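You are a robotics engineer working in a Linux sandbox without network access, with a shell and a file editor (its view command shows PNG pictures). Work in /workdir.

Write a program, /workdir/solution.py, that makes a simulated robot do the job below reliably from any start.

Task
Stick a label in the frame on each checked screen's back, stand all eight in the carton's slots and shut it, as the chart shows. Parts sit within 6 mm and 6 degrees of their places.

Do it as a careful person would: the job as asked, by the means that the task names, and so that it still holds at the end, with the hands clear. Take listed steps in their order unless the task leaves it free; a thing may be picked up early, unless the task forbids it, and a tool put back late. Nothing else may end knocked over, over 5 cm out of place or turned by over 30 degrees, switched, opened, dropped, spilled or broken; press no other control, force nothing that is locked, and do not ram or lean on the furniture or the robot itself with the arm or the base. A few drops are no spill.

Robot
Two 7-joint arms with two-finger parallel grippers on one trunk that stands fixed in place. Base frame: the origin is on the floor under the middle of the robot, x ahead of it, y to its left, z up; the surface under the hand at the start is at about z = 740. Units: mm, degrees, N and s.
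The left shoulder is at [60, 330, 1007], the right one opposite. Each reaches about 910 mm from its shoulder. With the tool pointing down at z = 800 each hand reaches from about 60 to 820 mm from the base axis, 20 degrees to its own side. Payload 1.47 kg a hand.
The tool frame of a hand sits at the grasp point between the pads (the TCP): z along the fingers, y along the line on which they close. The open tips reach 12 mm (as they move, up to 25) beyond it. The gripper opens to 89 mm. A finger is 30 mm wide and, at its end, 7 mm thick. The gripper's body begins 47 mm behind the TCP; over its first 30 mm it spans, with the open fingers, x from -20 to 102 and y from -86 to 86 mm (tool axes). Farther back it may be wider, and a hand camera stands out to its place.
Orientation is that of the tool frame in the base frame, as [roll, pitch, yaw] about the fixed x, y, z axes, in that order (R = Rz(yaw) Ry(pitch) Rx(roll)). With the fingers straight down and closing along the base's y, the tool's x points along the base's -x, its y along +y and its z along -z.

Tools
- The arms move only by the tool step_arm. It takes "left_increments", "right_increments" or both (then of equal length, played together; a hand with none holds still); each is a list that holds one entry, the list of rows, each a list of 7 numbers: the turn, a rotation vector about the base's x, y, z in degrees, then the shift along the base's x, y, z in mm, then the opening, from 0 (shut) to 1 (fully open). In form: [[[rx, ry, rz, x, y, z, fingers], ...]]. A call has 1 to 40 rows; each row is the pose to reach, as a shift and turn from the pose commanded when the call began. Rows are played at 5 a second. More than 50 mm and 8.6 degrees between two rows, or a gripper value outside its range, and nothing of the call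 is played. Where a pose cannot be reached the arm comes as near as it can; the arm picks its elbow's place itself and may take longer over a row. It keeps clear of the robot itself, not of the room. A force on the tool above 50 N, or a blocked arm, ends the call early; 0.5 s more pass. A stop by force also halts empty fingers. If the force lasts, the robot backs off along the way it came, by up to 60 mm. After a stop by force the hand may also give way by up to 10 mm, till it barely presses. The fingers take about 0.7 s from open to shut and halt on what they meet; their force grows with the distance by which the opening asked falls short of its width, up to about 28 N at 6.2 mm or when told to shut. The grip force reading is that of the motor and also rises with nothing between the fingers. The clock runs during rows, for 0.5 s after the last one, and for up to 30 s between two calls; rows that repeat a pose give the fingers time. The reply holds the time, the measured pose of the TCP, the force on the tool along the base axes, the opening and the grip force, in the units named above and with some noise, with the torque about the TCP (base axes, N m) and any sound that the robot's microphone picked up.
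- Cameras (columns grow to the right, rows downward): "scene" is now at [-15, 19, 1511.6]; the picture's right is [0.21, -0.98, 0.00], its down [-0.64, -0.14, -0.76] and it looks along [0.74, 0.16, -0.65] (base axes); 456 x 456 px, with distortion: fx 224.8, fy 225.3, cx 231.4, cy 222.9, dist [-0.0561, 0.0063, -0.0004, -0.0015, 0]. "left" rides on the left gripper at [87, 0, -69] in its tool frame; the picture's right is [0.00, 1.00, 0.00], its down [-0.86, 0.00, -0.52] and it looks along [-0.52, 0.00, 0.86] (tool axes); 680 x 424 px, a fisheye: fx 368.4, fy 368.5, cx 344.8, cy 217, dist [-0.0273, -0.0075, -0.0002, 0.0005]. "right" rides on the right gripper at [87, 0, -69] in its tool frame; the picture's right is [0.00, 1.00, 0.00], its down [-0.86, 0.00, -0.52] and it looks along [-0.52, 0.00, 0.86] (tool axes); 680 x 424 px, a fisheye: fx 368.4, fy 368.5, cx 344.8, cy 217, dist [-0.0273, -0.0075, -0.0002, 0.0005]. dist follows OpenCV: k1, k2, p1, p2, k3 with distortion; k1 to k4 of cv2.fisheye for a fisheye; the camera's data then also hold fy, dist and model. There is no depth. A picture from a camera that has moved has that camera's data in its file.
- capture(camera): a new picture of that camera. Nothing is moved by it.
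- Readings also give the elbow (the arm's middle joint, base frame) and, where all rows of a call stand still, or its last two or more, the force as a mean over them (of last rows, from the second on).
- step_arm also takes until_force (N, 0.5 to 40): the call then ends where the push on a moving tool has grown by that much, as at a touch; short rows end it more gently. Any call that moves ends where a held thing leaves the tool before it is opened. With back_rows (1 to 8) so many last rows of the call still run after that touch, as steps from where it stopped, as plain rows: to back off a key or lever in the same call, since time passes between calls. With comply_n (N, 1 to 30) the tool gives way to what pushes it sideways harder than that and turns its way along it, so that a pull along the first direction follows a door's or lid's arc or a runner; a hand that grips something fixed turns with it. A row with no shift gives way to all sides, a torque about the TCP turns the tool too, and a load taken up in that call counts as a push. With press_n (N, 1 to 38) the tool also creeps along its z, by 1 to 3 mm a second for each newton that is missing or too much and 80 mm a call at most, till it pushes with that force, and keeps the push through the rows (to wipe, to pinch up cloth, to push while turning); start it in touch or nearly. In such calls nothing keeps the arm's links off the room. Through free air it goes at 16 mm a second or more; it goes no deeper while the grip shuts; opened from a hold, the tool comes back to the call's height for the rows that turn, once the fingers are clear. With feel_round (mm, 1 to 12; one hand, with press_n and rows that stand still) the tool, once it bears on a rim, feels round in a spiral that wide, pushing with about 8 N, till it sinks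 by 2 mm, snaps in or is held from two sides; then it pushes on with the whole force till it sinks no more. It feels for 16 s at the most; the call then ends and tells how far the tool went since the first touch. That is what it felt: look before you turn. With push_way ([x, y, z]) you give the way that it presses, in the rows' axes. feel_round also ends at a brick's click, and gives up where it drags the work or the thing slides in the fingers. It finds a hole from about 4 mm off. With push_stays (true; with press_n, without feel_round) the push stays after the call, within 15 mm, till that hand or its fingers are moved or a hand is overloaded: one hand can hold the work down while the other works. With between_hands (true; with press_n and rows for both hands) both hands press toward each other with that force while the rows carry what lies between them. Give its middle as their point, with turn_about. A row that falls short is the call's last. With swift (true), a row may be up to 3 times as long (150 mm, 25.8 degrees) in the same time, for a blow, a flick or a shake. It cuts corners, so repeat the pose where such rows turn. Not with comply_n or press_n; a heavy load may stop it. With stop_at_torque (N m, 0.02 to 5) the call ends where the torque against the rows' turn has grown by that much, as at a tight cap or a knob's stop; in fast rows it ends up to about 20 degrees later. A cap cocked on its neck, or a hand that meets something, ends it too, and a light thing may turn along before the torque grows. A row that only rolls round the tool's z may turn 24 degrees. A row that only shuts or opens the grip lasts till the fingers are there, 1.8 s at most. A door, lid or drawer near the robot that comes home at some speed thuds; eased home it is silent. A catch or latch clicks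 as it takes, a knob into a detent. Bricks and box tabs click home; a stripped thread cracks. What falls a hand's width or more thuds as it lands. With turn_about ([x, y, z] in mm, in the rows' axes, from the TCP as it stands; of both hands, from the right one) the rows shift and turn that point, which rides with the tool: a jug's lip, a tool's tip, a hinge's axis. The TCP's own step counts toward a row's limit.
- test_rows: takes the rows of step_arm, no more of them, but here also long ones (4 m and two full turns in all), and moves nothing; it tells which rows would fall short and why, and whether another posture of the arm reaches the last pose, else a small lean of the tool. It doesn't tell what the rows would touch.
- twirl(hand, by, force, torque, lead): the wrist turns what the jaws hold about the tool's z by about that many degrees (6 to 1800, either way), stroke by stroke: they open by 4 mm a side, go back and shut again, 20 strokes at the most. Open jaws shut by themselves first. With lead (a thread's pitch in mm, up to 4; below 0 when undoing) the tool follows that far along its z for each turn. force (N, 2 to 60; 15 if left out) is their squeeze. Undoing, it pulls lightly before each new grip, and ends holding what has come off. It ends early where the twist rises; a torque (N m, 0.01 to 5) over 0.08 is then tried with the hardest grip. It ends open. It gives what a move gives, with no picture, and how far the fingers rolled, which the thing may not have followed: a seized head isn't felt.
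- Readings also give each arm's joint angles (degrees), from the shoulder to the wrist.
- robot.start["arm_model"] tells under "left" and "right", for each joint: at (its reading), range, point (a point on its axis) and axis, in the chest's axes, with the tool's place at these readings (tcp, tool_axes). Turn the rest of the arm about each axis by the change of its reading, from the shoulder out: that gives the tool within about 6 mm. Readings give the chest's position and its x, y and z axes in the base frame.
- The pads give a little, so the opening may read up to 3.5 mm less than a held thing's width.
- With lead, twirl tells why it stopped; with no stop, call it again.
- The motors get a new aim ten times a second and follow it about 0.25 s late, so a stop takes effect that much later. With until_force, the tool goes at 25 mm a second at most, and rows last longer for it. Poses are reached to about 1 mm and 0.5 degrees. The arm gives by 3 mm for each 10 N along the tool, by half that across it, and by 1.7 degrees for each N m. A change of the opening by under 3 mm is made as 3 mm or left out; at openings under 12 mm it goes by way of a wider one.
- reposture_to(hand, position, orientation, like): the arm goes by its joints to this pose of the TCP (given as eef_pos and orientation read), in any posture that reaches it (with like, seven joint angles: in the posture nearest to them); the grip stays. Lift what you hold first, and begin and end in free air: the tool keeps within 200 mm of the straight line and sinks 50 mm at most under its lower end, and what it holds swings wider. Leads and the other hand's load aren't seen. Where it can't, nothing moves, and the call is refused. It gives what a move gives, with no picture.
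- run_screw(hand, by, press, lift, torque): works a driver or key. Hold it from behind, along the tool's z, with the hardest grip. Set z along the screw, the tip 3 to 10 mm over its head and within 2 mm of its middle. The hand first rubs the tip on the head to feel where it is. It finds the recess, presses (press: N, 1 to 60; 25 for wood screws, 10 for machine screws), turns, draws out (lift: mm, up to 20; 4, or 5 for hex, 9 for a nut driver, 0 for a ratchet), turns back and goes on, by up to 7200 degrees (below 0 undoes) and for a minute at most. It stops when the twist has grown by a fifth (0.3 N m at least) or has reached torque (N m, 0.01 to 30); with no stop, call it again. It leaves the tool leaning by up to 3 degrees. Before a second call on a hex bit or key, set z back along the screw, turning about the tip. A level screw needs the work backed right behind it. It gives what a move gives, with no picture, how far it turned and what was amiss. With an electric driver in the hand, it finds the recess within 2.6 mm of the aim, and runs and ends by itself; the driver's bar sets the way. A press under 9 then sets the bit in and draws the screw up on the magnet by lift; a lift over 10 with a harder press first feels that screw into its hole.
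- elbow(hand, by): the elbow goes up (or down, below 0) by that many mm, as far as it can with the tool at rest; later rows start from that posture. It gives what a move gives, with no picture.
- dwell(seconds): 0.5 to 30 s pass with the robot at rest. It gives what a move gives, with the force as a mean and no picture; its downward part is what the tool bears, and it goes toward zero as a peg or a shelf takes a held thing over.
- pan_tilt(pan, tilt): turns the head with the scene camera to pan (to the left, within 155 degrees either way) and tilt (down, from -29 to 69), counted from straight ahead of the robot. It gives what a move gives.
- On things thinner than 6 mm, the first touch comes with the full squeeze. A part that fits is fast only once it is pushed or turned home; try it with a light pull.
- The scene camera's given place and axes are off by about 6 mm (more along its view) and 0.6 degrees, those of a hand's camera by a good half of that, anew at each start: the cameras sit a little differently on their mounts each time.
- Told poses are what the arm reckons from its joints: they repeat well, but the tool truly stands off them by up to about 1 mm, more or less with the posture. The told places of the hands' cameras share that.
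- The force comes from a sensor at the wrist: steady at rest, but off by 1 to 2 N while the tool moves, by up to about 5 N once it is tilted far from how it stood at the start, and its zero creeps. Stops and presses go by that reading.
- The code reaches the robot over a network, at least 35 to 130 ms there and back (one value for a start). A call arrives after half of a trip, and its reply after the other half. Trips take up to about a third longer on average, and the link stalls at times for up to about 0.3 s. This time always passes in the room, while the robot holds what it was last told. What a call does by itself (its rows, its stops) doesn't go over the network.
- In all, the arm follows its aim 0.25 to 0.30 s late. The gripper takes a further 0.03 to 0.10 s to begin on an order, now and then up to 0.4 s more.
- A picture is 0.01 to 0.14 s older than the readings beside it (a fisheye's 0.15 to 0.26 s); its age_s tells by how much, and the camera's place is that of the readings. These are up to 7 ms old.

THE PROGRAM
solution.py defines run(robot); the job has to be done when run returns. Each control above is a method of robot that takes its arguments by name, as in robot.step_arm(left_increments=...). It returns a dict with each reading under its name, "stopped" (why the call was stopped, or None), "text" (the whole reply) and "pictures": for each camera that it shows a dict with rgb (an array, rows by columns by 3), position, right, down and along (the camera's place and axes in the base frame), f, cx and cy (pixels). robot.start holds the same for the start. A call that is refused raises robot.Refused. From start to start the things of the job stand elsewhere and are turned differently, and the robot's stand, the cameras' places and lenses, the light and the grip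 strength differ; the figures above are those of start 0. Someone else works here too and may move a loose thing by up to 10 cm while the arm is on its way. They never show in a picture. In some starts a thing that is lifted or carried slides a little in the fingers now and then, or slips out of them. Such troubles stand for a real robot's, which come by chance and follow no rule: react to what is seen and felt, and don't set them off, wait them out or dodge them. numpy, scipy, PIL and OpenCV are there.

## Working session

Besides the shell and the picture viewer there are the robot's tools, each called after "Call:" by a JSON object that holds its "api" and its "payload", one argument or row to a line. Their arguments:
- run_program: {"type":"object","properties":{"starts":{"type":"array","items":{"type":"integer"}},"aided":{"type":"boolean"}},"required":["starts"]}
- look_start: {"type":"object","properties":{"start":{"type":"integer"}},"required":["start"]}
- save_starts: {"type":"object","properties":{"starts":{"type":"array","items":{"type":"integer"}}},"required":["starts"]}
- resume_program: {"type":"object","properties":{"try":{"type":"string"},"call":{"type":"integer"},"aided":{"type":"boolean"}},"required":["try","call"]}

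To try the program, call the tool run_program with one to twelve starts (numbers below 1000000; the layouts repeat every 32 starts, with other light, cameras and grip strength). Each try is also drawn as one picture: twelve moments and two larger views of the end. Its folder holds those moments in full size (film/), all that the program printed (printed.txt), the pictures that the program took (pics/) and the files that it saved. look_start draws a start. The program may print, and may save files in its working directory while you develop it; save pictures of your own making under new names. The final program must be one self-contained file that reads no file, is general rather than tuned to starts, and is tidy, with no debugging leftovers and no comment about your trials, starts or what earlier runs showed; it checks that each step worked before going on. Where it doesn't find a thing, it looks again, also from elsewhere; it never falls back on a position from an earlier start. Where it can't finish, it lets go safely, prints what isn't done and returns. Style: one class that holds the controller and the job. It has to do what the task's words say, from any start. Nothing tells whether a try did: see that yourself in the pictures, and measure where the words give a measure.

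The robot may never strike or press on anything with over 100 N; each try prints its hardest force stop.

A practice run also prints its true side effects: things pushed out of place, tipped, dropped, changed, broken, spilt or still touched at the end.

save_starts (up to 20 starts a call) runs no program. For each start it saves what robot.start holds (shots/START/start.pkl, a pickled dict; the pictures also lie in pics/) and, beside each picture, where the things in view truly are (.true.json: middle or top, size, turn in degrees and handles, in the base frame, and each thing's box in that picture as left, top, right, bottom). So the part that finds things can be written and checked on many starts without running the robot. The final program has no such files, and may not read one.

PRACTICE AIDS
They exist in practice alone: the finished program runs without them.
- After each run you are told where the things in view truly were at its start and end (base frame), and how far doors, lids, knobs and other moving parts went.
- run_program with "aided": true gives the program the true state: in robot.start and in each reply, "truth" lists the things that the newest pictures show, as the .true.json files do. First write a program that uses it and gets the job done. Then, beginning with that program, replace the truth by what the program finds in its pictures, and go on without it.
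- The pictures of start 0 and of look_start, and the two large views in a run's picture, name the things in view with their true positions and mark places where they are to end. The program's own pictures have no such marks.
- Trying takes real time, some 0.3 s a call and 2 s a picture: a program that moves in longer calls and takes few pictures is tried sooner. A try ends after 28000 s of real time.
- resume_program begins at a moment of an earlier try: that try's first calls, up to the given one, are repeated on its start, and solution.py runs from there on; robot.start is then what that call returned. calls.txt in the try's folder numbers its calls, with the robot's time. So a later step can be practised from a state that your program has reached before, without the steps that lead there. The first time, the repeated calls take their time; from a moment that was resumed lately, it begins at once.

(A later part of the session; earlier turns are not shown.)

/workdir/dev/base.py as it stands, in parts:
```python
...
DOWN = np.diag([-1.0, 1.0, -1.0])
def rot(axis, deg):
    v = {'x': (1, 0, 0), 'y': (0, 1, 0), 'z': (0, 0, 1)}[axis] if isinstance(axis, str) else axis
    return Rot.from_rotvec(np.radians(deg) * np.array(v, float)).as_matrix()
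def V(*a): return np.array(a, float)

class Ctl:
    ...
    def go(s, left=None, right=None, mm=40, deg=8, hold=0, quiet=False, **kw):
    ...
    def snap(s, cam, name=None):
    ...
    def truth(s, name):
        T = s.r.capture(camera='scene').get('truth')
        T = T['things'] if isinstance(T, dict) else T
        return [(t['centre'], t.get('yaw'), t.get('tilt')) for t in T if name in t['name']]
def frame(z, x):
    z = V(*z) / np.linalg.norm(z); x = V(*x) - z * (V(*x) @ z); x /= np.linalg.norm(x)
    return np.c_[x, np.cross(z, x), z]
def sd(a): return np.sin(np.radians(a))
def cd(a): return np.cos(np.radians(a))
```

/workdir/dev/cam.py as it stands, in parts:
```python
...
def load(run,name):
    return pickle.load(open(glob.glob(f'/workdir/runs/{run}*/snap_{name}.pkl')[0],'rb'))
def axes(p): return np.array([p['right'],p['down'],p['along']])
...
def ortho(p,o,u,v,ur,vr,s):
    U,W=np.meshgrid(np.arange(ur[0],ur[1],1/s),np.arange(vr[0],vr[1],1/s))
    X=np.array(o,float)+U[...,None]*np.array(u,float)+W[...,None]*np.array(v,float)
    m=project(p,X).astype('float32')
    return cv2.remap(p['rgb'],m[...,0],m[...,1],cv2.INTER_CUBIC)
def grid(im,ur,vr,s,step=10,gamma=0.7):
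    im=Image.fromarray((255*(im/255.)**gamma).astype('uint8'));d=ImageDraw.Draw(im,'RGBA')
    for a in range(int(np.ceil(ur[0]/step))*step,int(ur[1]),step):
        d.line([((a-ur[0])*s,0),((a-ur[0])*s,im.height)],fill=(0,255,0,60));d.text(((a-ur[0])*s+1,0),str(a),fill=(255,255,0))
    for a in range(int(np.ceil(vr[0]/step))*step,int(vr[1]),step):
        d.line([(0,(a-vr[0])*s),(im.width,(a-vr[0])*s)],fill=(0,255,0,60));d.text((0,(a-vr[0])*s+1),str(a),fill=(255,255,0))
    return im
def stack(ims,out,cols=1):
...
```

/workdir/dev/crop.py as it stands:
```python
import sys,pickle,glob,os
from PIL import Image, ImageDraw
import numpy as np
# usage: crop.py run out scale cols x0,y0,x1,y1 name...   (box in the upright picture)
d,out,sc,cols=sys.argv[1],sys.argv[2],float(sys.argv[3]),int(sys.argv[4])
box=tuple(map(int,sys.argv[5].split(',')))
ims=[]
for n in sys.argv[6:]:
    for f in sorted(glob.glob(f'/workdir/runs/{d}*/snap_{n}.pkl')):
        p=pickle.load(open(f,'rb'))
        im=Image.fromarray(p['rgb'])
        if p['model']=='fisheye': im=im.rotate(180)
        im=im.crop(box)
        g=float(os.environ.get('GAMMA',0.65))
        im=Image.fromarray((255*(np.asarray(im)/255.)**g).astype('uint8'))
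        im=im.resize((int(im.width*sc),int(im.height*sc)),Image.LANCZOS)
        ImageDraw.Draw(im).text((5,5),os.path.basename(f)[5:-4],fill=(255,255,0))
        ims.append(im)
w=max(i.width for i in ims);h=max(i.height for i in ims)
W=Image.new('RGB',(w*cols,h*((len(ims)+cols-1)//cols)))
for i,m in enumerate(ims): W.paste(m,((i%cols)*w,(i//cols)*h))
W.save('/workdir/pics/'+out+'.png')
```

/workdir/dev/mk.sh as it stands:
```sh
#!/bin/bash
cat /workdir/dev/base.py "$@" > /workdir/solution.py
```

View /workdir/pics/a.png

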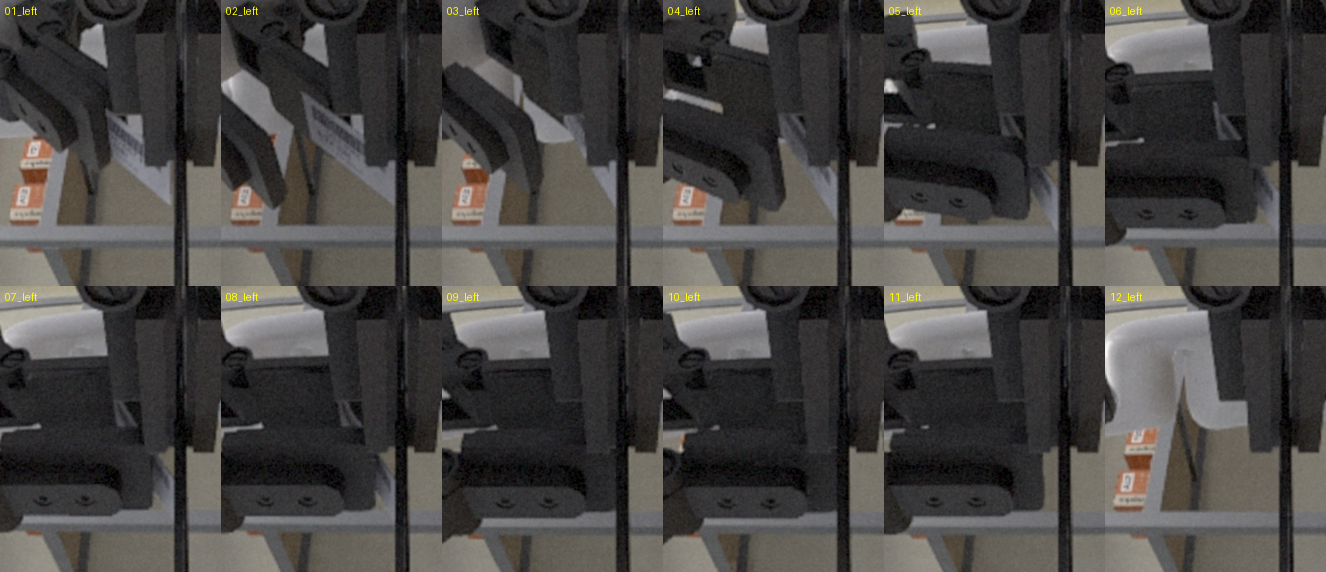

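```bash
cd /workdir/dev; cat >> base.py <<'EOF'
def things(c):
    T = c.r.capture(camera='scene').get('truth')
    return T['things'] if isinstance(T, dict) else T
def angles(c):
    out = {}
    for t in things(c):
        if 'carton' in t['name']:
            out[t['name'][22:]] = {k: v for k, v in t.items() if k not in ('name', 'box')}
    return out
def heard(c): return [l for l in c.last['text'].split('\n') if not l.startswith(('left', 'right', 'clock', 'chest', 'head'))]
EOF
cat > e9.py <<'EOF'

def run(robot):
    c = Ctl(robot)
    C = V(604, 150, 823)
    RL = rot('z', -90) @ DOWN      # camera on the left
    RL = rot('z', 90) @ DOWN
    c.go(left=[((520, 330, 1000), DOWN, 0)], right=[((480, -60, 1000), DOWN, 1), ((540, 0, 930), rot('z', 10) @ rot('y', -30) @ DOWN)], hold=1)
    c.snap('right')
    A = angles(c); print(A)
    def note(tag):
        A = angles(c)
        print('>>', tag, c.last['left_mean force'], {k: v.get('joint', v) for k, v in A.items() if 'left' in k}, heard(c))
    H = C + V(-10, 87, 0)
    def tip(a, r=33):
        # closed fingers, 12.6 thick along y; leading lower edge on the arc
        return (H + V(0, -r * cd(a) + 6.3, r * sd(a) + 23), DOWN)
    c.go(left=[(H + V(0, 52, 100), DOWN), (H + V(0, 52, 35), DOWN)], hold=1)
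    c.go(left=[(H + V(0, 30, 37), DOWN), (H + V(0, 15, 45), DOWN), tip(90)], mm=6, hold=3, quiet=True); note(90)
    c.go(left=[tip(75), tip(60)], mm=6, hold=3, quiet=True); note(60)
    c.go(left=[tip(45), tip(30)], mm=6, hold=3, quiet=True); note(30)
    c.go(left=[tip(15), tip(2)], mm=6, hold=3, quiet=True); note(2)
    c.snap('right')
    c.go(left=[(tip(2)[0] + V(0, 0, 60), DOWN)], mm=15, hold=3, quiet=True); note('up')
    c.snap('right')
    robot.dwell(seconds=10); note('10 s')
    robot.dwell(seconds=20); note('30 s')
EOF
./mk.sh e9.py
```

```text
(no output)
```

Call:
{"api": "run_program", "payload": {
  "starts": [0],
  "aided": true
}}

```text
start 0: the program ran to its end; ended at 48 s after 20 calls; force stops 0; side effects: none; picture: runs/011_start0/film.png
truly, at the start (base frame, mm): checked screen middle [455.0, 430.0, 783.0], turned 0.0 degrees; stock label middle [537.0, -28.0, 815.0], turned -90.0 degrees; checked screen middle [485.0, 430.0, 783.0], turned 0.0 degrees; stock label middle [537.0, -60.0, 815.0], turned -90.0 degrees; checked screen middle [515.0, 430.0, 783.0], turned 0.0 degrees; stock label middle [537.0, -92.0, 815.0], turned -90.0 degrees; checked screen middle [545.0, 430.0, 783.0], turned 0.0 degrees; stock label middle [537.0, -124.0, 815.0], turned -90.0 degrees; checked screen middle [575.0, 430.0, 783.0], turned 0.0 degrees; stock label middle [537.0, -156.0, 815.0], turned -90.0 degrees; checked screen middle [605.0, 430.0, 783.0], turned 0.0 degrees; stock label middle [537.0, -188.0, 815.0], turned -90.0 degrees; checked screen middle [635.0, 430.0, 783.0], turned 0.0 degrees; stock label middle [537.0, -220.0, 815.0], turned -90.0 degrees; checked screen middle [665.0, 430.0, 783.0], turned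 0.0 degrees; stock label middle [537.0, -252.0, 815.0], turned -90.0 degrees
truly, at the end (base frame, mm): checked screen middle [455.0, 430.0, 783.0], turned 0.0 degrees; stock label middle [537.0, -28.0, 815.0], turned -90.0 degrees; checked screen middle [485.0, 430.0, 783.0], turned 0.0 degrees; stock label middle [537.0, -60.0, 815.0], turned -90.0 degrees; checked screen middle [515.0, 430.0, 783.0], turned 0.0 degrees; stock label middle [537.0, -92.0, 815.0], turned -90.0 degrees; checked screen middle [545.0, 430.0, 783.0], turned 0.0 degrees; stock label middle [537.0, -124.0, 815.0], turned -90.0 degrees; checked screen middle [575.0, 430.0, 783.0], turned 0.0 degrees; stock label middle [537.0, -156.0, 815.0], turned -90.0 degrees; checked screen middle [605.0, 430.0, 783.0], turned 0.0 degrees; stock label middle [537.0, -188.0, 815.0], turned -90.0 degrees; checked screen middle [635.0, 430.0, 783.0], turned 0.0 degrees; stock label middle [537.0, -220.0, 815.0], turned -90.0 degrees; checked screen middle [665.0, 430.0, 783.0], turned 0.0 degrees; stock label middle [537.0, -252.0, 815.0], turned -90.0 degrees
t=2.4 left p=[519.5, 330.0, 1000.7] o=[179.8, 0.0, 179.9] err=[-0.5  0.   0.7],0.2 F=[0.3, -0.1, 0.0] T=[0.01, 0.05, 0.0] w=0.0 ff=20.9 q=[92.7, -31.8, -77.7, 113.0, -32.2, 76.9, -154.9] 
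t=2.4 right p=[540.6, -0.5, 929.7] o=[179.8, 29.8, -170.3] err=[ 0.6 -0.5 -0.3],0.3 F=[-0.1, 0.0, 0.1] T=[0.0, -0.01, 0.0] w=88.7 ff=0.1 q=[48.2, 9.7, -12.2, 121.9, -27.5, 24.0, -130.3] 
{}
t=4.5 left p=[593.7, 289.1, 858.0] o=[179.8, 0.0, 180.0] err=[-0.3  0.1  0. ],0.2 F=[0.1, 0.2, -0.1] T=[-0.04, 0.02, 0.0] w=0.0 ff=20.2 q=[126.9, -42.3, -110.9, 107.7, -45.0, 63.1, -146.1] 
>> 90 [0.41, 0.2, -0.29] {} []
>> 60 [0.16, 0.11, 0.11] {} []
>> 30 [0.11, -0.11, -0.28] {} []
>> 2 [0.15, -0.08, -0.06] {} []
>> up [0.22, 0.01, -0.15] {} []
>> 10 s [0.22, 0.01, -0.15] {} []
>> 30 s [0.22, 0.01, -0.15] {} []
```

```bash
cd /workdir; head -3 runs/011*/printed.txt | cut -c1-2500; python3 dev/crop.py 011 a 0.66 3 0,0,680,424 '*_right'
```

```text
t=2.4 left p=[519.5, 330.0, 1000.7] o=[179.8, 0.0, 179.9] err=[-0.5  0.   0.7],0.2 F=[0.3, -0.1, 0.0] T=[0.01, 0.05, 0.0] w=0.0 ff=20.9 q=[92.7, -31.8, -77.7, 113.0, -32.2, 76.9, -154.9] 
t=2.4 right p=[540.6, -0.5, 929.7] o=[179.8, 29.8, -170.3] err=[ 0.6 -0.5 -0.3],0.3 F=[-0.1, 0.0, 0.1] T=[0.0, -0.01, 0.0] w=88.7 ff=0.1 q=[48.2, 9.7, -12.2, 121.9, -27.5, 24.0, -130.3] 
{}
```

View /workdir/pics/a.png

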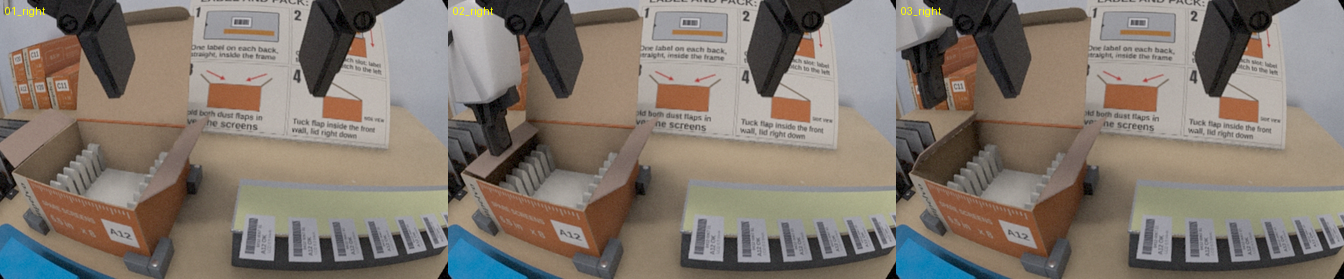

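```bash
cd /workdir/dev; python3 -c "
from cam import *
ca=load('003','carton'); r=load('011','03_right'); g0=load('004','g0')
ims=[grid(ortho(ca,(604,150,790),(0,-1,0),(-1,0,0),(-110,110),(-90,80),3.2),(-110,110),(-90,80),3.2),
grid(ortho(g0,(604,150-60,790),(-1,0,0),(0,0,-1),(-110,110),(-90,80),3.2),(-110,110),(-90,80),3.2),
grid(ortho(r,(604,150+60,790),(1,0,0),(0,0,-1),(-110,110),(-90,80),3.2),(-110,110),(-90,80),3.2),
grid(ortho(r,(543,150,823),(0,-1,0),(0,0,-1),(-110,110),(-90,80),3.2),(-110,110),(-90,80),3.2)]
stack(ims,'a',2)
print(ca['position'],g0['position'],r['position'])
"
```

```text
[ 512.6  180.5 1018.9] [ 414.5  351.7 1091.6] [432.1 -19.6 947.4]
```

View /workdir/pics/a.png

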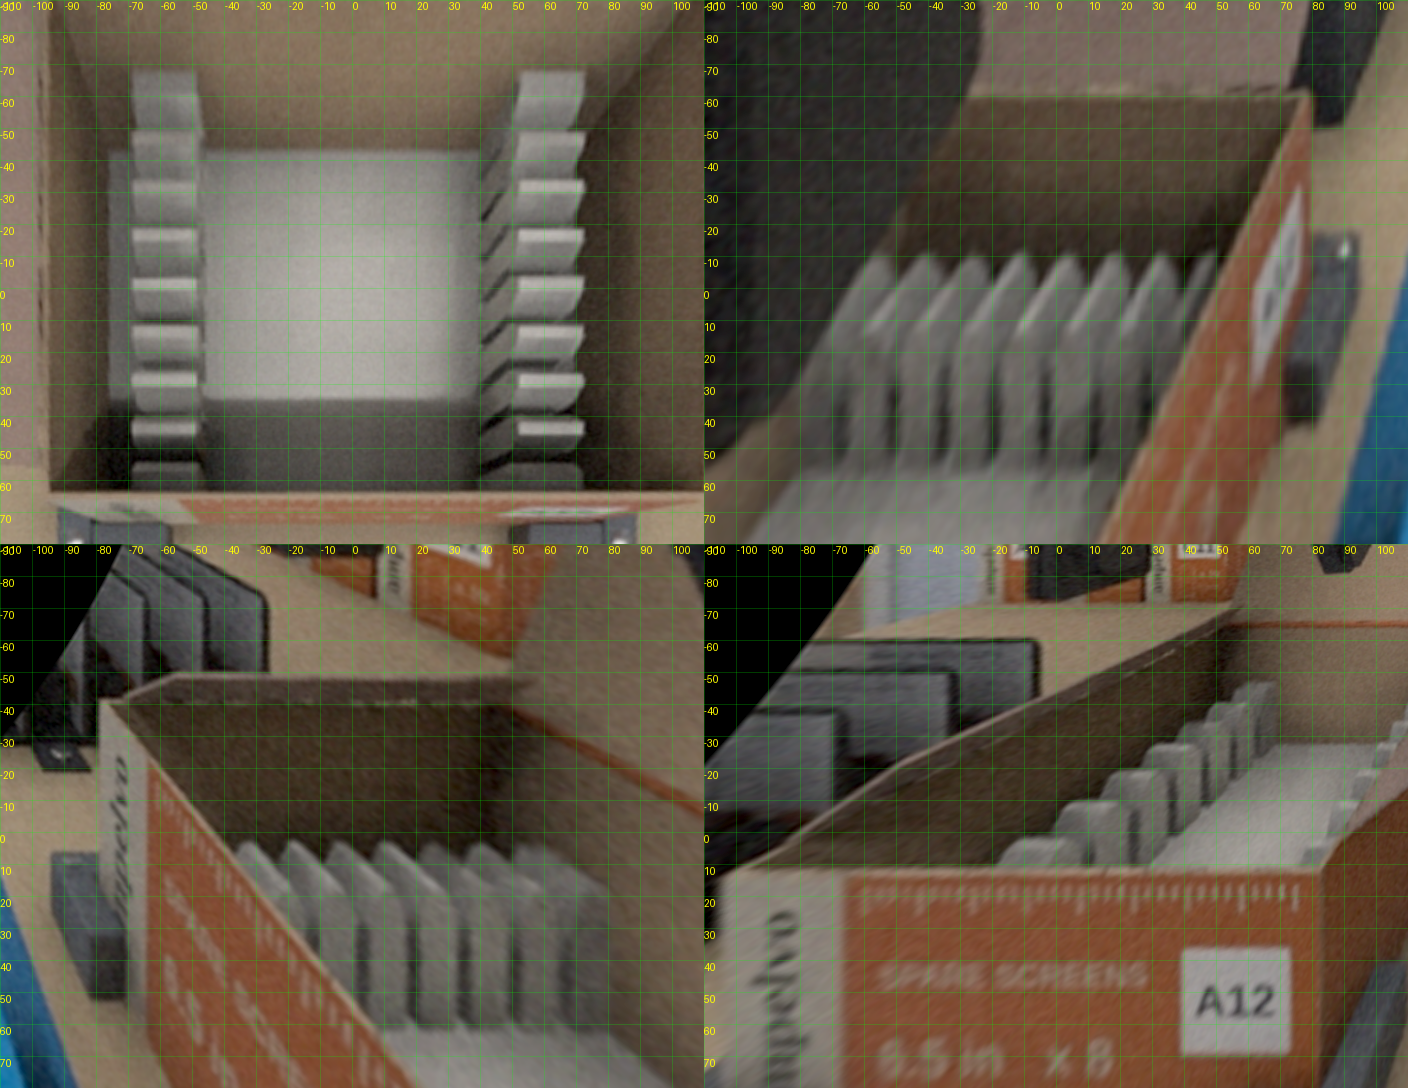

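```bash
cd /workdir/dev; cat > e10.py <<'EOF'

def RB(b): return frame((cd(b), 0, -sd(b)), (0, 1, 0))
def run(robot):
    c = Ctl(robot)
    R = RB(0); d = 8
    P = V(517 + d, -28, 815.3) - 23 * R[:, 2]
    RL = rot('z', 90) @ DOWN
    c.go(right=[((430, -90, 1000), rot('z', -90) @ DOWN, 0.18), (P + V(-25, 0, 90), R)], left=[((455, 430, 900), RL, 0.18)], hold=1, quiet=True)
    c.go(right=[(P + V(-25, 0, 0), R)], left=[((455, 430, 860), RL)], hold=2, quiet=True)
    c.go(right=[(P, R)], left=[((455, 430, 832), RL)], mm=10, hold=2, quiet=True)
    c.go(right=[(P, R, 0)], left=[(None, None, 0)], hold=3)
    c.go(right=[(P + V(0, 0, 40), R)], left=[((455, 430, 900), RL)], mm=10, hold=2, quiet=True)
    F = V(460, 50, 920)
    RL2 = frame((0, -1, 0), (1, 0, 0))
    PL = F + V(0, 27.5 - 11.5 + 23, -1.5)
    F = F + V(0, -1.5, 0)
    def pose(b, w, th, dx=0, dz=0):
        R = RB(b)
        N = F + V(20 - 40 * cd(th) + dx, 0, 40 * sd(th) + dz)
        return (N + (d - 23.2) * R[:, 2] + w / 2 * R[:, 1], R, w / 88.8)
    def note(tag, pic=False):
        if pic: c.snap('left')
        print('>>', tag, c.last['right_mean force'], c.last['right_width'], c.truth('label')[0], heard(c))
    c.go(right=[(P + V(-100, -50, 150), RB(45))], left=[((455, 430, 980), RL), (PL + V(0, 100, 40), RL2), (PL, RL2)], hold=2)
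    c.go(right=[pose(45, 0, 45, 0, 30)], hold=1)
    c.go(right=[pose(45, 0, 45, 0, 0.3)], mm=6, hold=2, quiet=True); note('touch')
    c.go(right=[(None, None, 14 / 88.8)], hold=3, quiet=True); note('open')
    c.go(right=[pose(45, 14, 30), pose(45, 14, 24), pose(45, 14, 17)], mm=3, hold=2, quiet=True); note('down')
    c.go(right=[pose(60, 14, 16), pose(70, 14, 14.5)], mm=3, deg=4, hold=2, quiet=True); note('70')
    c.go(right=[pose(80, 14, 13.5, -.5)], mm=3, deg=4, hold=2, quiet=True); note('80')
    c.go(right=[pose(90, 14, 12, -1.0)], mm=3, deg=4, hold=2, quiet=True); note('90')
    c.go(right=[pose(90, 14, 12, -1.0, -5)], mm=2, deg=4, hold=3, quiet=True); note('press')
    c.go(right=[pose(90, 14, 12, -1.0, 15)], mm=5, hold=2, quiet=True); note('lift')
    c.go(right=[(F + V(0, 0, 33), RB(90), 0)], mm=5, hold=2, quiet=True)
    c.go(right=[(F + V(0, 0, 19), RB(90), 0)], mm=3, hold=2, quiet=True); note('mid')
    c.go(right=[(F + V(12, 0, 19), RB(90), 0)], mm=3, hold=2, quiet=True); note('wipe')
    c.go(right=[(F + V(0, 0, 50), RB(90), 1), (F + V(0, -50, 70), RB(90), 1)], mm=10, hold=2, quiet=True); note('away')
    c.snap('right', 'done')
    S = V(604.5 + 52.5, 150, 0)
    c.go(right=[((400, -150, 1050), None)], quiet=True)
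    c.go(left=[((500, 150, 980), RL), (S + V(-30, 0, 940), RL)], hold=2)
    c.snap('left', 'over')
    for z in (915, 890, 870, 850, 835):
        c.go(left=[(S + V(0, 0, z), RL)], mm=6, hold=3); print(angles(c).get('lid'), angles(c).get('tuck flap'))
    c.go(left=[(S + V(0, 0, 820), RL)], mm=3, until_force=3)
    c.go(left=[(None, None, 10 / 88.8)], hold=3)
    c.go(left=[(S + V(0, 0, 870), RL), (S + V(-60, 0, 950), RL)], mm=10, hold=3)
    c.snap('left', 'in')
    print(angles(c), c.truth('checked'))
EOF
./mk.sh e10.py
```

```text
(no output)
```

Call:
{"api": "run_program", "payload": {
  "starts": [0],
  "aided": true
}}

```text
start 0: the program ran to its end; ended at 72 s after 55 calls; force stops 0; side effects: none; picture: runs/012_start0/film.png
truly, at the start (base frame, mm): checked screen middle [455.0, 430.0, 783.0], turned 0.0 degrees; stock label middle [537.0, -28.0, 815.0], turned -90.0 degrees; checked screen middle [485.0, 430.0, 783.0], turned 0.0 degrees; stock label middle [537.0, -60.0, 815.0], turned -90.0 degrees; checked screen middle [515.0, 430.0, 783.0], turned 0.0 degrees; stock label middle [537.0, -92.0, 815.0], turned -90.0 degrees; checked screen middle [545.0, 430.0, 783.0], turned 0.0 degrees; stock label middle [537.0, -124.0, 815.0], turned -90.0 degrees; checked screen middle [575.0, 430.0, 783.0], turned 0.0 degrees; stock label middle [537.0, -156.0, 815.0], turned -90.0 degrees; checked screen middle [605.0, 430.0, 783.0], turned 0.0 degrees; stock label middle [537.0, -188.0, 815.0], turned -90.0 degrees; checked screen middle [635.0, 430.0, 783.0], turned 0.0 degrees; stock label middle [537.0, -220.0, 815.0], turned -90.0 degrees; checked screen middle [665.0, 430.0, 783.0], turned 0.0 degrees; stock label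 middle [537.0, -252.0, 815.0], turned -90.0 degrees
truly, at the end (base frame, mm): checked screen middle [661.0, 150.0, 781.0], turned 0.0 degrees; stock label middle [659.0, 148.0, 789.0], turned -70.0 degrees; checked screen middle [485.0, 430.0, 783.0], turned 0.0 degrees; stock label middle [537.0, -60.0, 815.0], turned -90.0 degrees; checked screen middle [515.0, 430.0, 783.0], turned 0.0 degrees; stock label middle [537.0, -92.0, 815.0], turned -90.0 degrees; checked screen middle [545.0, 430.0, 783.0], turned 0.0 degrees; stock label middle [537.0, -124.0, 815.0], turned -90.0 degrees; checked screen middle [575.0, 430.0, 783.0], turned 0.0 degrees; stock label middle [537.0, -156.0, 815.0], turned -90.0 degrees; checked screen middle [605.0, 430.0, 783.0], turned 0.0 degrees; stock label middle [537.0, -188.0, 815.0], turned -90.0 degrees; checked screen middle [635.0, 430.0, 783.0], turned 0.0 degrees; stock label middle [537.0, -220.0, 815.0], turned -90.0 degrees; checked screen middle [665.0, 430.0, 783.0], turned 0.0 degrees; stock label middle [537.0, -252.0, 815.0], turned -90.0 degrees
truly, parts that move: slotted screen carton lid turns from 0 (shut) to 175 (open) degrees: 112 at the start, 112 to 112.5 on the way, 112.5 at the end; slotted screen carton tuck flap turns from 4 (shut) to 90 (open) degrees: 18 at the start, 18 to 18.2 on the way, 18.2 at the end
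 0.17, 1.11] 14.0 ([461.0, 48.0, 920.0], -90.0, 0) []
>> press [-0.65, -1.22, 6.37] 14.0 ([461.0, 48.0, 918.0], -90.0, 1) []
>> lift [-0.04, -0.02, 0.14] 14.0 ([461.0, 48.0, 920.0], -90.0, 0) []
>> mid [-0.5, -0.3, 4.51] 0.0 ([461.0, 48.0, 919.0], -90.0, 0) []
>> wipe [-3.25, -0.76, 5.43] 0.0 ([463.0, 49.0, 919.0], -90.0, 1) []
>> away [-0.06, -0.02, 0.15] 88.4 ([461.0, 48.0, 920.0], -90.0, 0) []
t=53.0 left p=[627.2, 150.3, 939.6] o=[-180.0, -0.1, -89.8] err=[ 0.2  0.3 -0.4],0.2 F=[0.5, -0.2, -0.8] T=[0.02, 0.08, -0.01] w=2.9 ff=25.2 q=[157.5, -36.9, -125.3, 86.3, -30.7, 72.8, -53.9] 
t=55.8 left p=[657.0, 150.0, 915.1] o=[-180.0, -0.1, -89.8] err=[0.  0.  0.1],0.2 F=[0.3, 0.2, -0.5] T=[-0.03, 0.04, 0.0] w=2.9 ff=24.6 q=[162.0, -43.7, -128.1, 79.0, -34.4, 73.6, -54.3] 
None None
t=58.3 left p=[656.9, 150.0, 890.1] o=[-180.0, -0.1, -89.8] err=[-0.1  0.   0.1],0.2 F=[-0.1, 0.2, -0.6] T=[-0.03, -0.02, 0.0] w=2.9 ff=24.2 q=[161.6, -45.3, -128.4, 81.1, -36.0, 70.8, -53.3] 
None None
t=60.6 left p=[656.8, 150.4, 869.8] o=[-180.0, -0.1, -89.8] err=[-0.2  0.4 -0.2],0.2 F=[0.2, 0.0, -0.8] T=[-0.01, 0.03, -0.01] w=2.9 ff=25.1 q=[162.1, -45.9, -130.4, 82.7, -36.0, 68.0, -53.2] 
None None
t=62.9 left p=[657.5, 150.4, 850.3] o=[-179.9, -0.2, -89.9] err=[0.5 0.4 0.3],0.2 F=[1.2, 0.0, -0.9] T=[0.0, 0.01, -0.06] w=2.9 ff=24.8 q=[162.2, -47.5, -130.9, 83.8, -37.5, 65.9, -52.4] 
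None None
t=64.9 left p=[658.1, 149.2, 840.2] o=[-179.5, -0.2, -89.8] err=[ 1.1 -0.8  5.2],0.6 F=[-0.7, 0.7, 6.8] T=[0.0, -0.12, 0.0] w=2.9 ff=24.6 q=[162.1, -48.3, -131.1, 84.5, -38.5, 64.4, -51.7] 
None None
t=66.2 left p=[658.2, 149.3, 840.4] o=[-179.9, -0.2, -89.9] err=[0. 0. 0.],0.0 F=[1.0, -0.9, 0.1] T=[-0.01, -0.03, -0.04] w=2.9 ff=25.0 q=[162.1, -48.6, -130.8, 83.9, -38.6, 65.1, -51.8] stopped in row 3 (left hand): the force on the tool changed 
t=67.9 left p=[656.9, 150.0, 840.7] o=[-179.8, -0.2, -89.9] err=[-1.3  0.7  0.3],0.1 F=[-0.1, -0.1, 2.1] T=[-0.01, 0.03, -0.01] w=9.5 ff=0.0 q=[161.8, -48.4, -130.6, 84.5, -38.6, 64.9, -51.8] 
t=71.8 left p=[596.2, 150.2, 949.0] o=[-180.0, 0.3, -89.9] err=[-0.8  0.2 -1. ],0.3 F=[0.3, 0.0, -0.1] T=[0.0, 0.04, 0.0] w=10.1 ff=0.1 q=[151.3, -32.2, -119.7, 93.7, -29.5, 71.7, -52.4] 
{} [([661.0, 150.0, 781.0], 0.0, 90), ([485.0, 430.0, 783.0], 0.0, 90), ([515.0, 430.0, 783.0], 0.0, 90), ([545.0, 430.0, 783.0], 0.0, 90), ([575.0, 430.0, 783.0], 0.0, 90), ([605.0, 430.0, 783.0], 0.0, 90), ([635.0, 430.0, 783.0], 0.0, 90), ([665.0, 430.0, 783.0], 0.0, 90)]
```

```bash
cd /workdir; grep '>>' runs/012*/printed.txt; grep -A12 'left p=\[62' runs/012*/printed.txt | cut -c1-420 | sed 's/q=.*//'; python3 dev/crop.py 012 a 0.66 3 0,0,680,424 done over in
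```

```text
>> touch [0.03, 0.07, 0.01] 0.4 ([466.0, 48.0, 936.0], -90.0, 45) []
>> open [0.03, 0.02, 0.14] 14.0 ([463.0, 48.0, 933.0], -93.0, 39) []
>> down [-0.02, 0.04, -0.01] 14.0 ([460.0, 48.0, 926.0], -90.0, 18) []
>> 70 [-0.02, 0.08, 0.07] 14.0 ([461.0, 48.0, 926.0], -90.0, 16) []
>> 80 [-0.02, -0.28, 2.53] 14.0 ([461.0, 48.0, 920.0], -90.0, 0) []
>> 90 [-0.04, 0.17, 1.11] 14.0 ([461.0, 48.0, 920.0], -90.0, 0) []
>> press [-0.65, -1.22, 6.37] 14.0 ([461.0, 48.0, 918.0], -90.0, 1) []
>> lift [-0.04, -0.02, 0.14] 14.0 ([461.0, 48.0, 920.0], -90.0, 0) []
>> mid [-0.5, -0.3, 4.51] 0.0 ([461.0, 48.0, 919.0], -90.0, 0) []
>> wipe [-3.25, -0.76, 5.43] 0.0 ([463.0, 49.0, 919.0], -90.0, 1) []
>> away [-0.06, -0.02, 0.15] 88.4 ([461.0, 48.0, 920.0], -90.0, 0) []
t=53.0 left p=[627.2, 150.3, 939.6] o=[-180.0, -0.1, -89.8] err=[ 0.2  0.3 -0.4],0.2 F=[0.5, -0.2, -0.8] T=[0.02, 0.08, -0.01] w=2.9 ff=25.2 
t=55.8 left p=[657.0, 150.0, 915.1] o=[-180.0, -0.1, -89.8] err=[0.  0.  0.1],0.2 F=[0.3, 0.2, -0.5] T=[-0.03, 0.04, 0.0] w=2.9 ff=24.6 
None None
t=58.3 left p=[656.9, 150.0, 890.1] o=[-180.0, -0.1, -89.8] err=[-0.1  0.   0.1],0.2 F=[-0.1, 0.2, -0.6] T=[-0.03, -0.02, 0.0] w=2.9 ff=24.2 
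None None
t=60.6 left p=[656.8, 150.4, 869.8] o=[-180.0, -0.1, -89.8] err=[-0.2  0.4 -0.2],0.2 F=[0.2, 0.0, -0.8] T=[-0.01, 0.03, -0.01] w=2.9 ff=25.1 
None None
t=62.9 left p=[657.5, 150.4, 850.3] o=[-179.9, -0.2, -89.9] err=[0.5 0.4 0.3],0.2 F=[1.2, 0.0, -0.9] T=[0.0, 0.01, -0.06] w=2.9 ff=24.8 
None None
t=64.9 left p=[658.1, 149.2, 840.2] o=[-179.5, -0.2, -89.8] err=[ 1.1 -0.8  5.2],0.6 F=[-0.7, 0.7, 6.8] T=[0.0, -0.12, 0.0] w=2.9 ff=24.6 
None None
t=66.2 left p=[658.2, 149.3, 840.4] o=[-179.9, -0.2, -89.9] err=[0. 0. 0.],0.0 F=[1.0, -0.9, 0.1] T=[-0.01, -0.03, -0.04] w=2.9 ff=25.0 
t=67.9 left p=[656.9, 150.0, 840.7] o=[-179.8, -0.2, -89.9] err=[-1.3  0.7  0.3],0.1 F=[-0.1, -0.1, 2.1] T=[-0.01, 0.03, -0.01] w=9.5 ff=0.0 
```

View /workdir/pics/a.png

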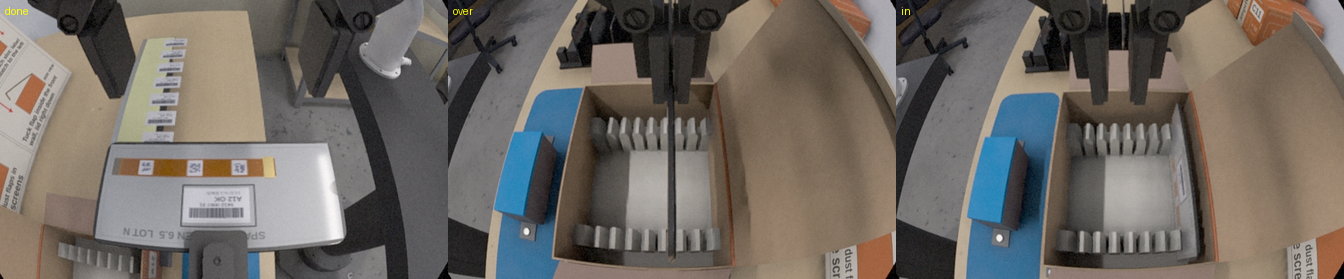

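```bash
cd /workdir/dev; python3 -c "
from cam import *
from scipy.spatial.transform import Rotation as Rot
np.set_printoptions(precision=2,suppress=True)
for s in range(8):
    st=pickle.load(open(f'../shots/{s}/start.pkl','rb'))
    for h in ('left','right'):
        p=st['pictures'][h];P=np.array(st[h+'_eef_pos']);R=Rot.from_euler('xyz',st[h+'_orientation'],degrees=True).as_matrix()
        print(s,h,R.T@(p['position']-P),np.degrees(np.arctan2(*(R.T@p['along'])[[0,2]])).round(2),p['f'],p['fy'],p['cx'],p['cy'],p['dist'],st[h+'_width'],p['rgb'].shape,p['rgb'].mean((0,1)))
p=load('003','chart2');q=load('003','rack')
ims=[]
for a in (p,q):
    im=Image.fromarray((255*(a['rgb']/255.)**0.5).astype('uint8')).rotate(180)
    ims+= [im.crop((60,0,230,170)).resize((680,680),Image.BICUBIC),im.crop((440,0,610,170)).resize((680,680),Image.BICUBIC)]
stack(ims[:2],'a',2)
"
```

```text
0 left [ 87.1    0.45 -69.1 ] -31.09 368.4 368.5 344.8 217.0 [-0.03 -0.01 -0.    0.  ] 88.7 (424, 680, 3) [82.23 75.85 69.29]
0 right [ 86.77  -0.85 -69.75] -31.12 368.4 368.5 344.8 217.0 [-0.03 -0.01 -0.    0.  ] 88.7 (424, 680, 3) [77.92 71.26 64.49]
1 left [ 86.78  -0.4  -69.55] -31.16 368.4 368.5 344.8 217.0 [-0.03 -0.01 -0.    0.  ] 88.9 (424, 680, 3) [101.7   98.51  94.44]
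1 right [ 86.   -0.1 -70. ] -31.22 368.4 368.5 344.8 217.0 [-0.03 -0.01 -0.    0.  ] 88.9 (424, 680, 3) [111.32  97.87  90.3 ]
2 left [ 86.3   0.1 -68.9] -31.13 368.4 368.5 344.8 217.0 [-0.03 -0.01 -0.    0.  ] 89.0 (424, 680, 3) [80.31 83.09 87.92]
2 right [ 86.9    0.62 -69.8 ] -31.12 368.4 368.5 344.8 217.0 [-0.03 -0.01 -0.    0.  ] 89.0 (424, 680, 3) [87.49 87.52 93.6 ]
3 left [ 86.86   0.1  -69.4 ] -31.05 368.4 368.5 344.8 217.0 [-0.03 -0.01 -0.    0.  ] 88.8 (424, 680, 3) [79.42 76.16 74.07]
3 right [ 87.2  -0.8 -69.7] -31.1 368.4 368.5 344.8 217.0 [-0.03 -0.01 -0.    0.  ] 88.8 (424, 680, 3) [102.27 102.07 101.11]
4 left [ 86.9  -0.3 -69. ] -31.08 368.4 368.5 344.8 217.0 [-0.03 -0.01 -0.    0.  ] 88.7 (424, 680, 3) [103.53  99.51  94.79]
4 right [ 86.08  -0.85 -69.65] -31.08 368.4 368.5 344.8 217.0 [-0.03 -0.01 -0.    0.  ] 88.7 (424, 680, 3) [113.12 109.71 105.71]
5 left [ 87.     0.55 -69.4 ] -31.22 368.4 368.5 344.8 217.0 [-0.03 -0.01 -0.    0.  ] 88.9 (424, 680, 3) [ 95.35 100.27 103.1 ]
5 right [ 87.8  -0.5 -69.8] -31.18 368.4 368.5 344.8 217.0 [-0.03 -0.01 -0.    0.  ] 88.9 (424, 680, 3) [92.12 91.09 91.68]
6 left [ 86.5   0.3 -69.1] -31.15 368.4 368.5 344.8 217.0 [-0.03 -0.01 -0.    0.  ] 88.8 (424, 680, 3) [95.37 93.43 86.16]
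6 right [ 87.4   -0.52 -69.7 ] -31.12 368.4 368.5 344.8 217.0 [-0.03 -0.01 -0.    0.  ] 88.8 (424, 680, 3) [94.46 94.02 90.89]
7 left [ 86.62   0.44 -69.45] -31.1 368.4 368.5 344.8 217.0 [-0.03 -0.01 -0.    0.  ] 88.8 (424, 680, 3) [87.44 85.65 84.62]
7 right [ 87.5  -0.3 -69.6] -31.14 368.4 368.5 344.8 217.0 [-0.03 -0.01 -0.    0.  ] 88.8 (424, 680, 3) [104.97 103.32 100.6 ]
```

View /workdir/pics/a.png

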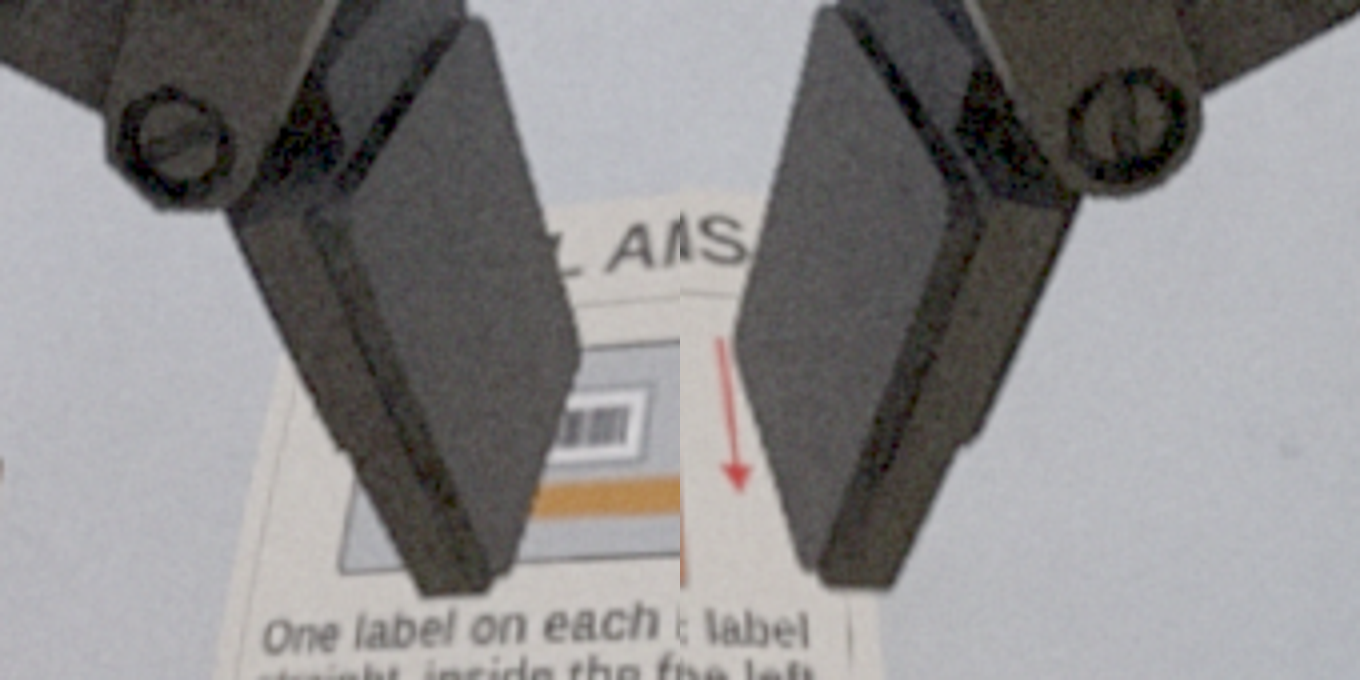

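```bash
cd /workdir/dev; python3 -c "
from cam import *
from scipy.spatial.transform import Rotation as Rot
np.set_printoptions(precision=2,suppress=True)
p=load('012','over'); print(p['position'],p['readings']['left_eef_pos'],axes(p))
ims=[grid(ortho(p,(604,150,790),(1,0,0),(0,-1,0),(-90,90),(-110,110),4),(-90,90),(-110,110),4),grid(ortho(p,(604,150,823),(1,0,0),(0,-1,0),(-90,90),(-110,110),4),(-90,90),(-110,110),4)]
stack(ims,'a',2)
"
```

```text
[ 627.1   63.9 1008.9] [627.2, 150.3, 939.6] [[-1.   -0.    0.  ]
 [-0.    0.86  0.51]
 [-0.    0.51 -0.86]]
```

View /workdir/pics/a.png

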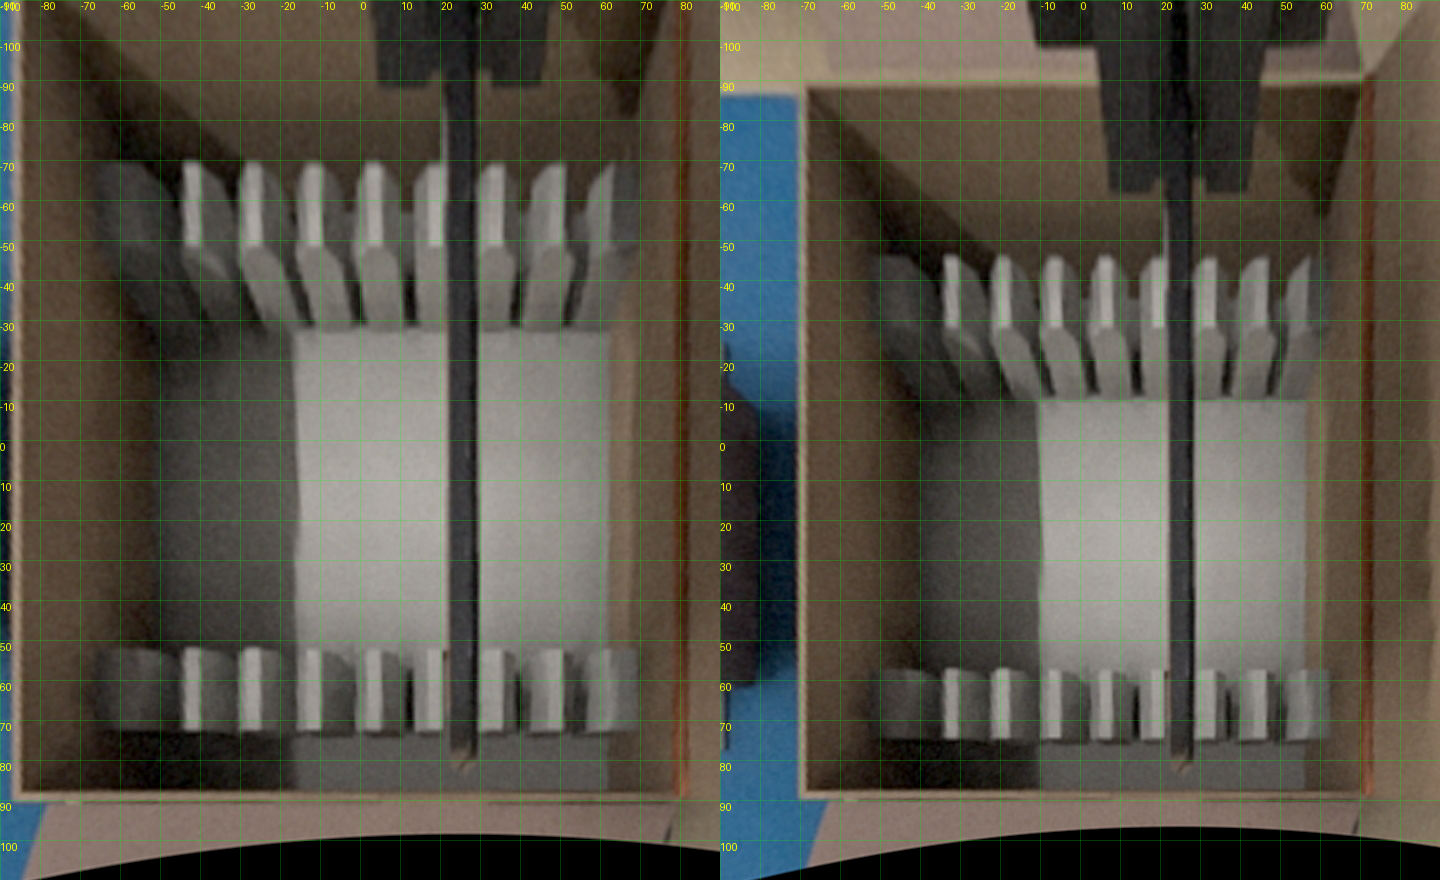

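```bash
cd /workdir/dev; sed -n 34,42p ../runs/012_start0/calls.txt | tr '\n' ';'; cat > e11.py <<'EOF'

def run(robot):
    c = Ctl(robot)
    RL = rot('z', 90) @ DOWN
    def note(tag):
        print('>>', tag, c.last['left_mean force'], c.last['left_torque'], np.round(c.pose('left')[0] - c.cmd['left'][0], 1))
    for x, zs in ((598.5, (880, 860, 845, 838, 833, 830, 827)), (659, (900, 880, 860, 850, 845, 841, 838, 835, 832))):
        c.go(left=[((x, 150, 935), RL)], hold=3, quiet=True); note('above')
        for z in zs:
            c.go(left=[((x, 150, z), RL)], mm=6, hold=3, quiet=True); note((x, z))
        if x > 650:
            robot.pan_tilt(pan=12, tilt=45)
            c.go(right=[((600, -120, 1000), rot('z', 90) @ rot('y', -50) @ DOWN)] if 0 else [((600, -60, 960), frame((0, 1, -0.6), (0, 0, 1)))], hold=2)
            c.snap('right'); c.snap('left')
        else: c.go(left=[((x, 150, 935), RL)], mm=15, quiet=True)
EOF
./mk.sh e11.py
```

```text
34 53.2 s capture;35 55.8 s step_arm;36 55.9 s capture;37 56.0 s capture;38 58.3 s step_arm;39 58.4 s capture;40 58.5 s capture;41 60.6 s step_arm;42 60.7 s capture;
```

Call:
{"api": "resume_program", "payload": {
  "try": "012_start0",
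  "call": 38,
  "aided": true
}}

```text
start 0: the program ran to its end; ended at 97 s after 23 calls; force stops 0; side effects: lcd is still touched; lcd carton is still touched; picture: runs/013_start0/film.png
truly, at the start (base frame, mm): checked screen middle [455.0, 430.0, 783.0], turned 0.0 degrees; stock label middle [537.0, -28.0, 815.0], turned -90.0 degrees; checked screen middle [485.0, 430.0, 783.0], turned 0.0 degrees; stock label middle [537.0, -60.0, 815.0], turned -90.0 degrees; checked screen middle [515.0, 430.0, 783.0], turned 0.0 degrees; stock label middle [537.0, -92.0, 815.0], turned -90.0 degrees; checked screen middle [545.0, 430.0, 783.0], turned 0.0 degrees; stock label middle [537.0, -124.0, 815.0], turned -90.0 degrees; checked screen middle [575.0, 430.0, 783.0], turned 0.0 degrees; stock label middle [537.0, -156.0, 815.0], turned -90.0 degrees; checked screen middle [605.0, 430.0, 783.0], turned 0.0 degrees; stock label middle [537.0, -188.0, 815.0], turned -90.0 degrees; checked screen middle [635.0, 430.0, 783.0], turned 0.0 degrees; stock label middle [537.0, -220.0, 815.0], turned -90.0 degrees; checked screen middle [665.0, 430.0, 783.0], turned 0.0 degrees; stock label middle [537.0, -252.0, 815.0], turned -90.0 degrees
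truly, at the end (base frame, mm): checked screen middle [661.0, 150.0, 790.0], turned -165.0 degrees; stock label middle [660.0, 148.0, 798.0], turned -155.0 degrees; checked screen middle [485.0, 430.0, 783.0], turned 0.0 degrees; stock label middle [537.0, -60.0, 815.0], turned -90.0 degrees; checked screen middle [515.0, 430.0, 783.0], turned 0.0 degrees; stock label middle [537.0, -92.0, 815.0], turned -90.0 degrees; checked screen middle [545.0, 430.0, 783.0], turned 0.0 degrees; stock label middle [537.0, -124.0, 815.0], turned -90.0 degrees; checked screen middle [575.0, 430.0, 783.0], turned 0.0 degrees; stock label middle [537.0, -156.0, 815.0], turned -90.0 degrees; checked screen middle [605.0, 430.0, 783.0], turned 0.0 degrees; stock label middle [537.0, -188.0, 815.0], turned -90.0 degrees; checked screen middle [635.0, 430.0, 783.0], turned 0.0 degrees; stock label middle [537.0, -220.0, 815.0], turned -90.0 degrees; checked screen middle [665.0, 430.0, 783.0], turned 0.0 degrees; stock label middle [537.0, -252.0, 815.0], turned -90.0 degrees
>> above [-0.22, -0.01, -0.65] [-0.02, 0.08, 0.0] [0.3 0.2 0. ]
>> (598.5, 880) [0.06, -0.17, -0.75] [0.03, 0.03, -0.01] [0.  0.1 0. ]
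>> (598.5, 860) [0.29, -0.05, -0.62] [0.0, 0.04, 0.0] [0.1 0.4 0.1]
>> (598.5, 845) [0.17, -0.35, -0.67] [0.04, 0.0, 0.0] [ 0.1  0.2 -0.3]
>> (598.5, 838) [0.29, 0.13, -0.57] [-0.03, 0.03, 0.0] [0.3 0.2 0. ]
>> (598.5, 833) [0.32, 0.08, -0.23] [-0.01, 0.04, -0.01] [ 0.6  0.5 -0.4]
>> (598.5, 830) [0.02, -0.17, 1.74] [0.01, 0.07, 0.0] [0.6 0.1 0.9]
>> (598.5, 827) [-0.7, 0.85, 7.47] [0.04, 0.15, 0.0] [1.6 0.2 3.7]
>> above [0.66, 0.24, -0.62] [-0.04, 0.06, 0.0] [ 0.3  0.2 -0.2]
>> (659, 900) [0.37, -0.39, -0.52] [0.07, 0.05, 0.0] [ 0.3  0.3 -0.2]
>> (659, 880) [0.1, -0.08, -0.43] [0.01, 0.01, 0.0] [ 0.3 -0.1 -0.3]
>> (659, 860) [0.36, -0.09, -0.5] [0.0, 0.05, 0.0] [ 0.6  0.  -0.3]
>> (659, 850) [0.05, -0.1, -0.36] [0.0, 0.0, 0.0] [ 0.2  0.  -0.1]
>> (659, 845) [0.45, 0.03, -0.67] [-0.01, 0.06, 0.0] [ 0.3  0.8 -0.1]
>> (659, 841) [0.29, 0.14, -0.39] [-0.02, 0.03, 0.0] [ 0.4  0.7 -0.1]
>> (659, 838) [-0.42, 0.61, 3.33] [0.01, -0.04, 0.0] [1.1 0.6 2.4]
>> (659, 835) [-0.95, 1.58, 6.83] [0.01, -0.07, -0.01] [1.6 0.5 5.3]
>> (659, 832) [-1.89, 2.51, 11.23] [0.0, 0.01, 0.01] [2.6 0.1 8. ]
t=96.4 right p=[600.1, -60.7, 960.4] o=[180.0, -58.6, 90.1] err=[ 0.1 -0.7  0.4],0.4 F=[-0.6, -0.1, -0.1] T=[0.04, -0.04, -0.12] w=88.4 ff=0.1 q=[4.7, 22.0, 5.5, 104.4, 66.4, 63.8, -118.1]
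```

```bash
cd /workdir; python3 dev/crop.py 013 a 1 2 0,0,680,424 '0*'
```

```text
(no output)
```

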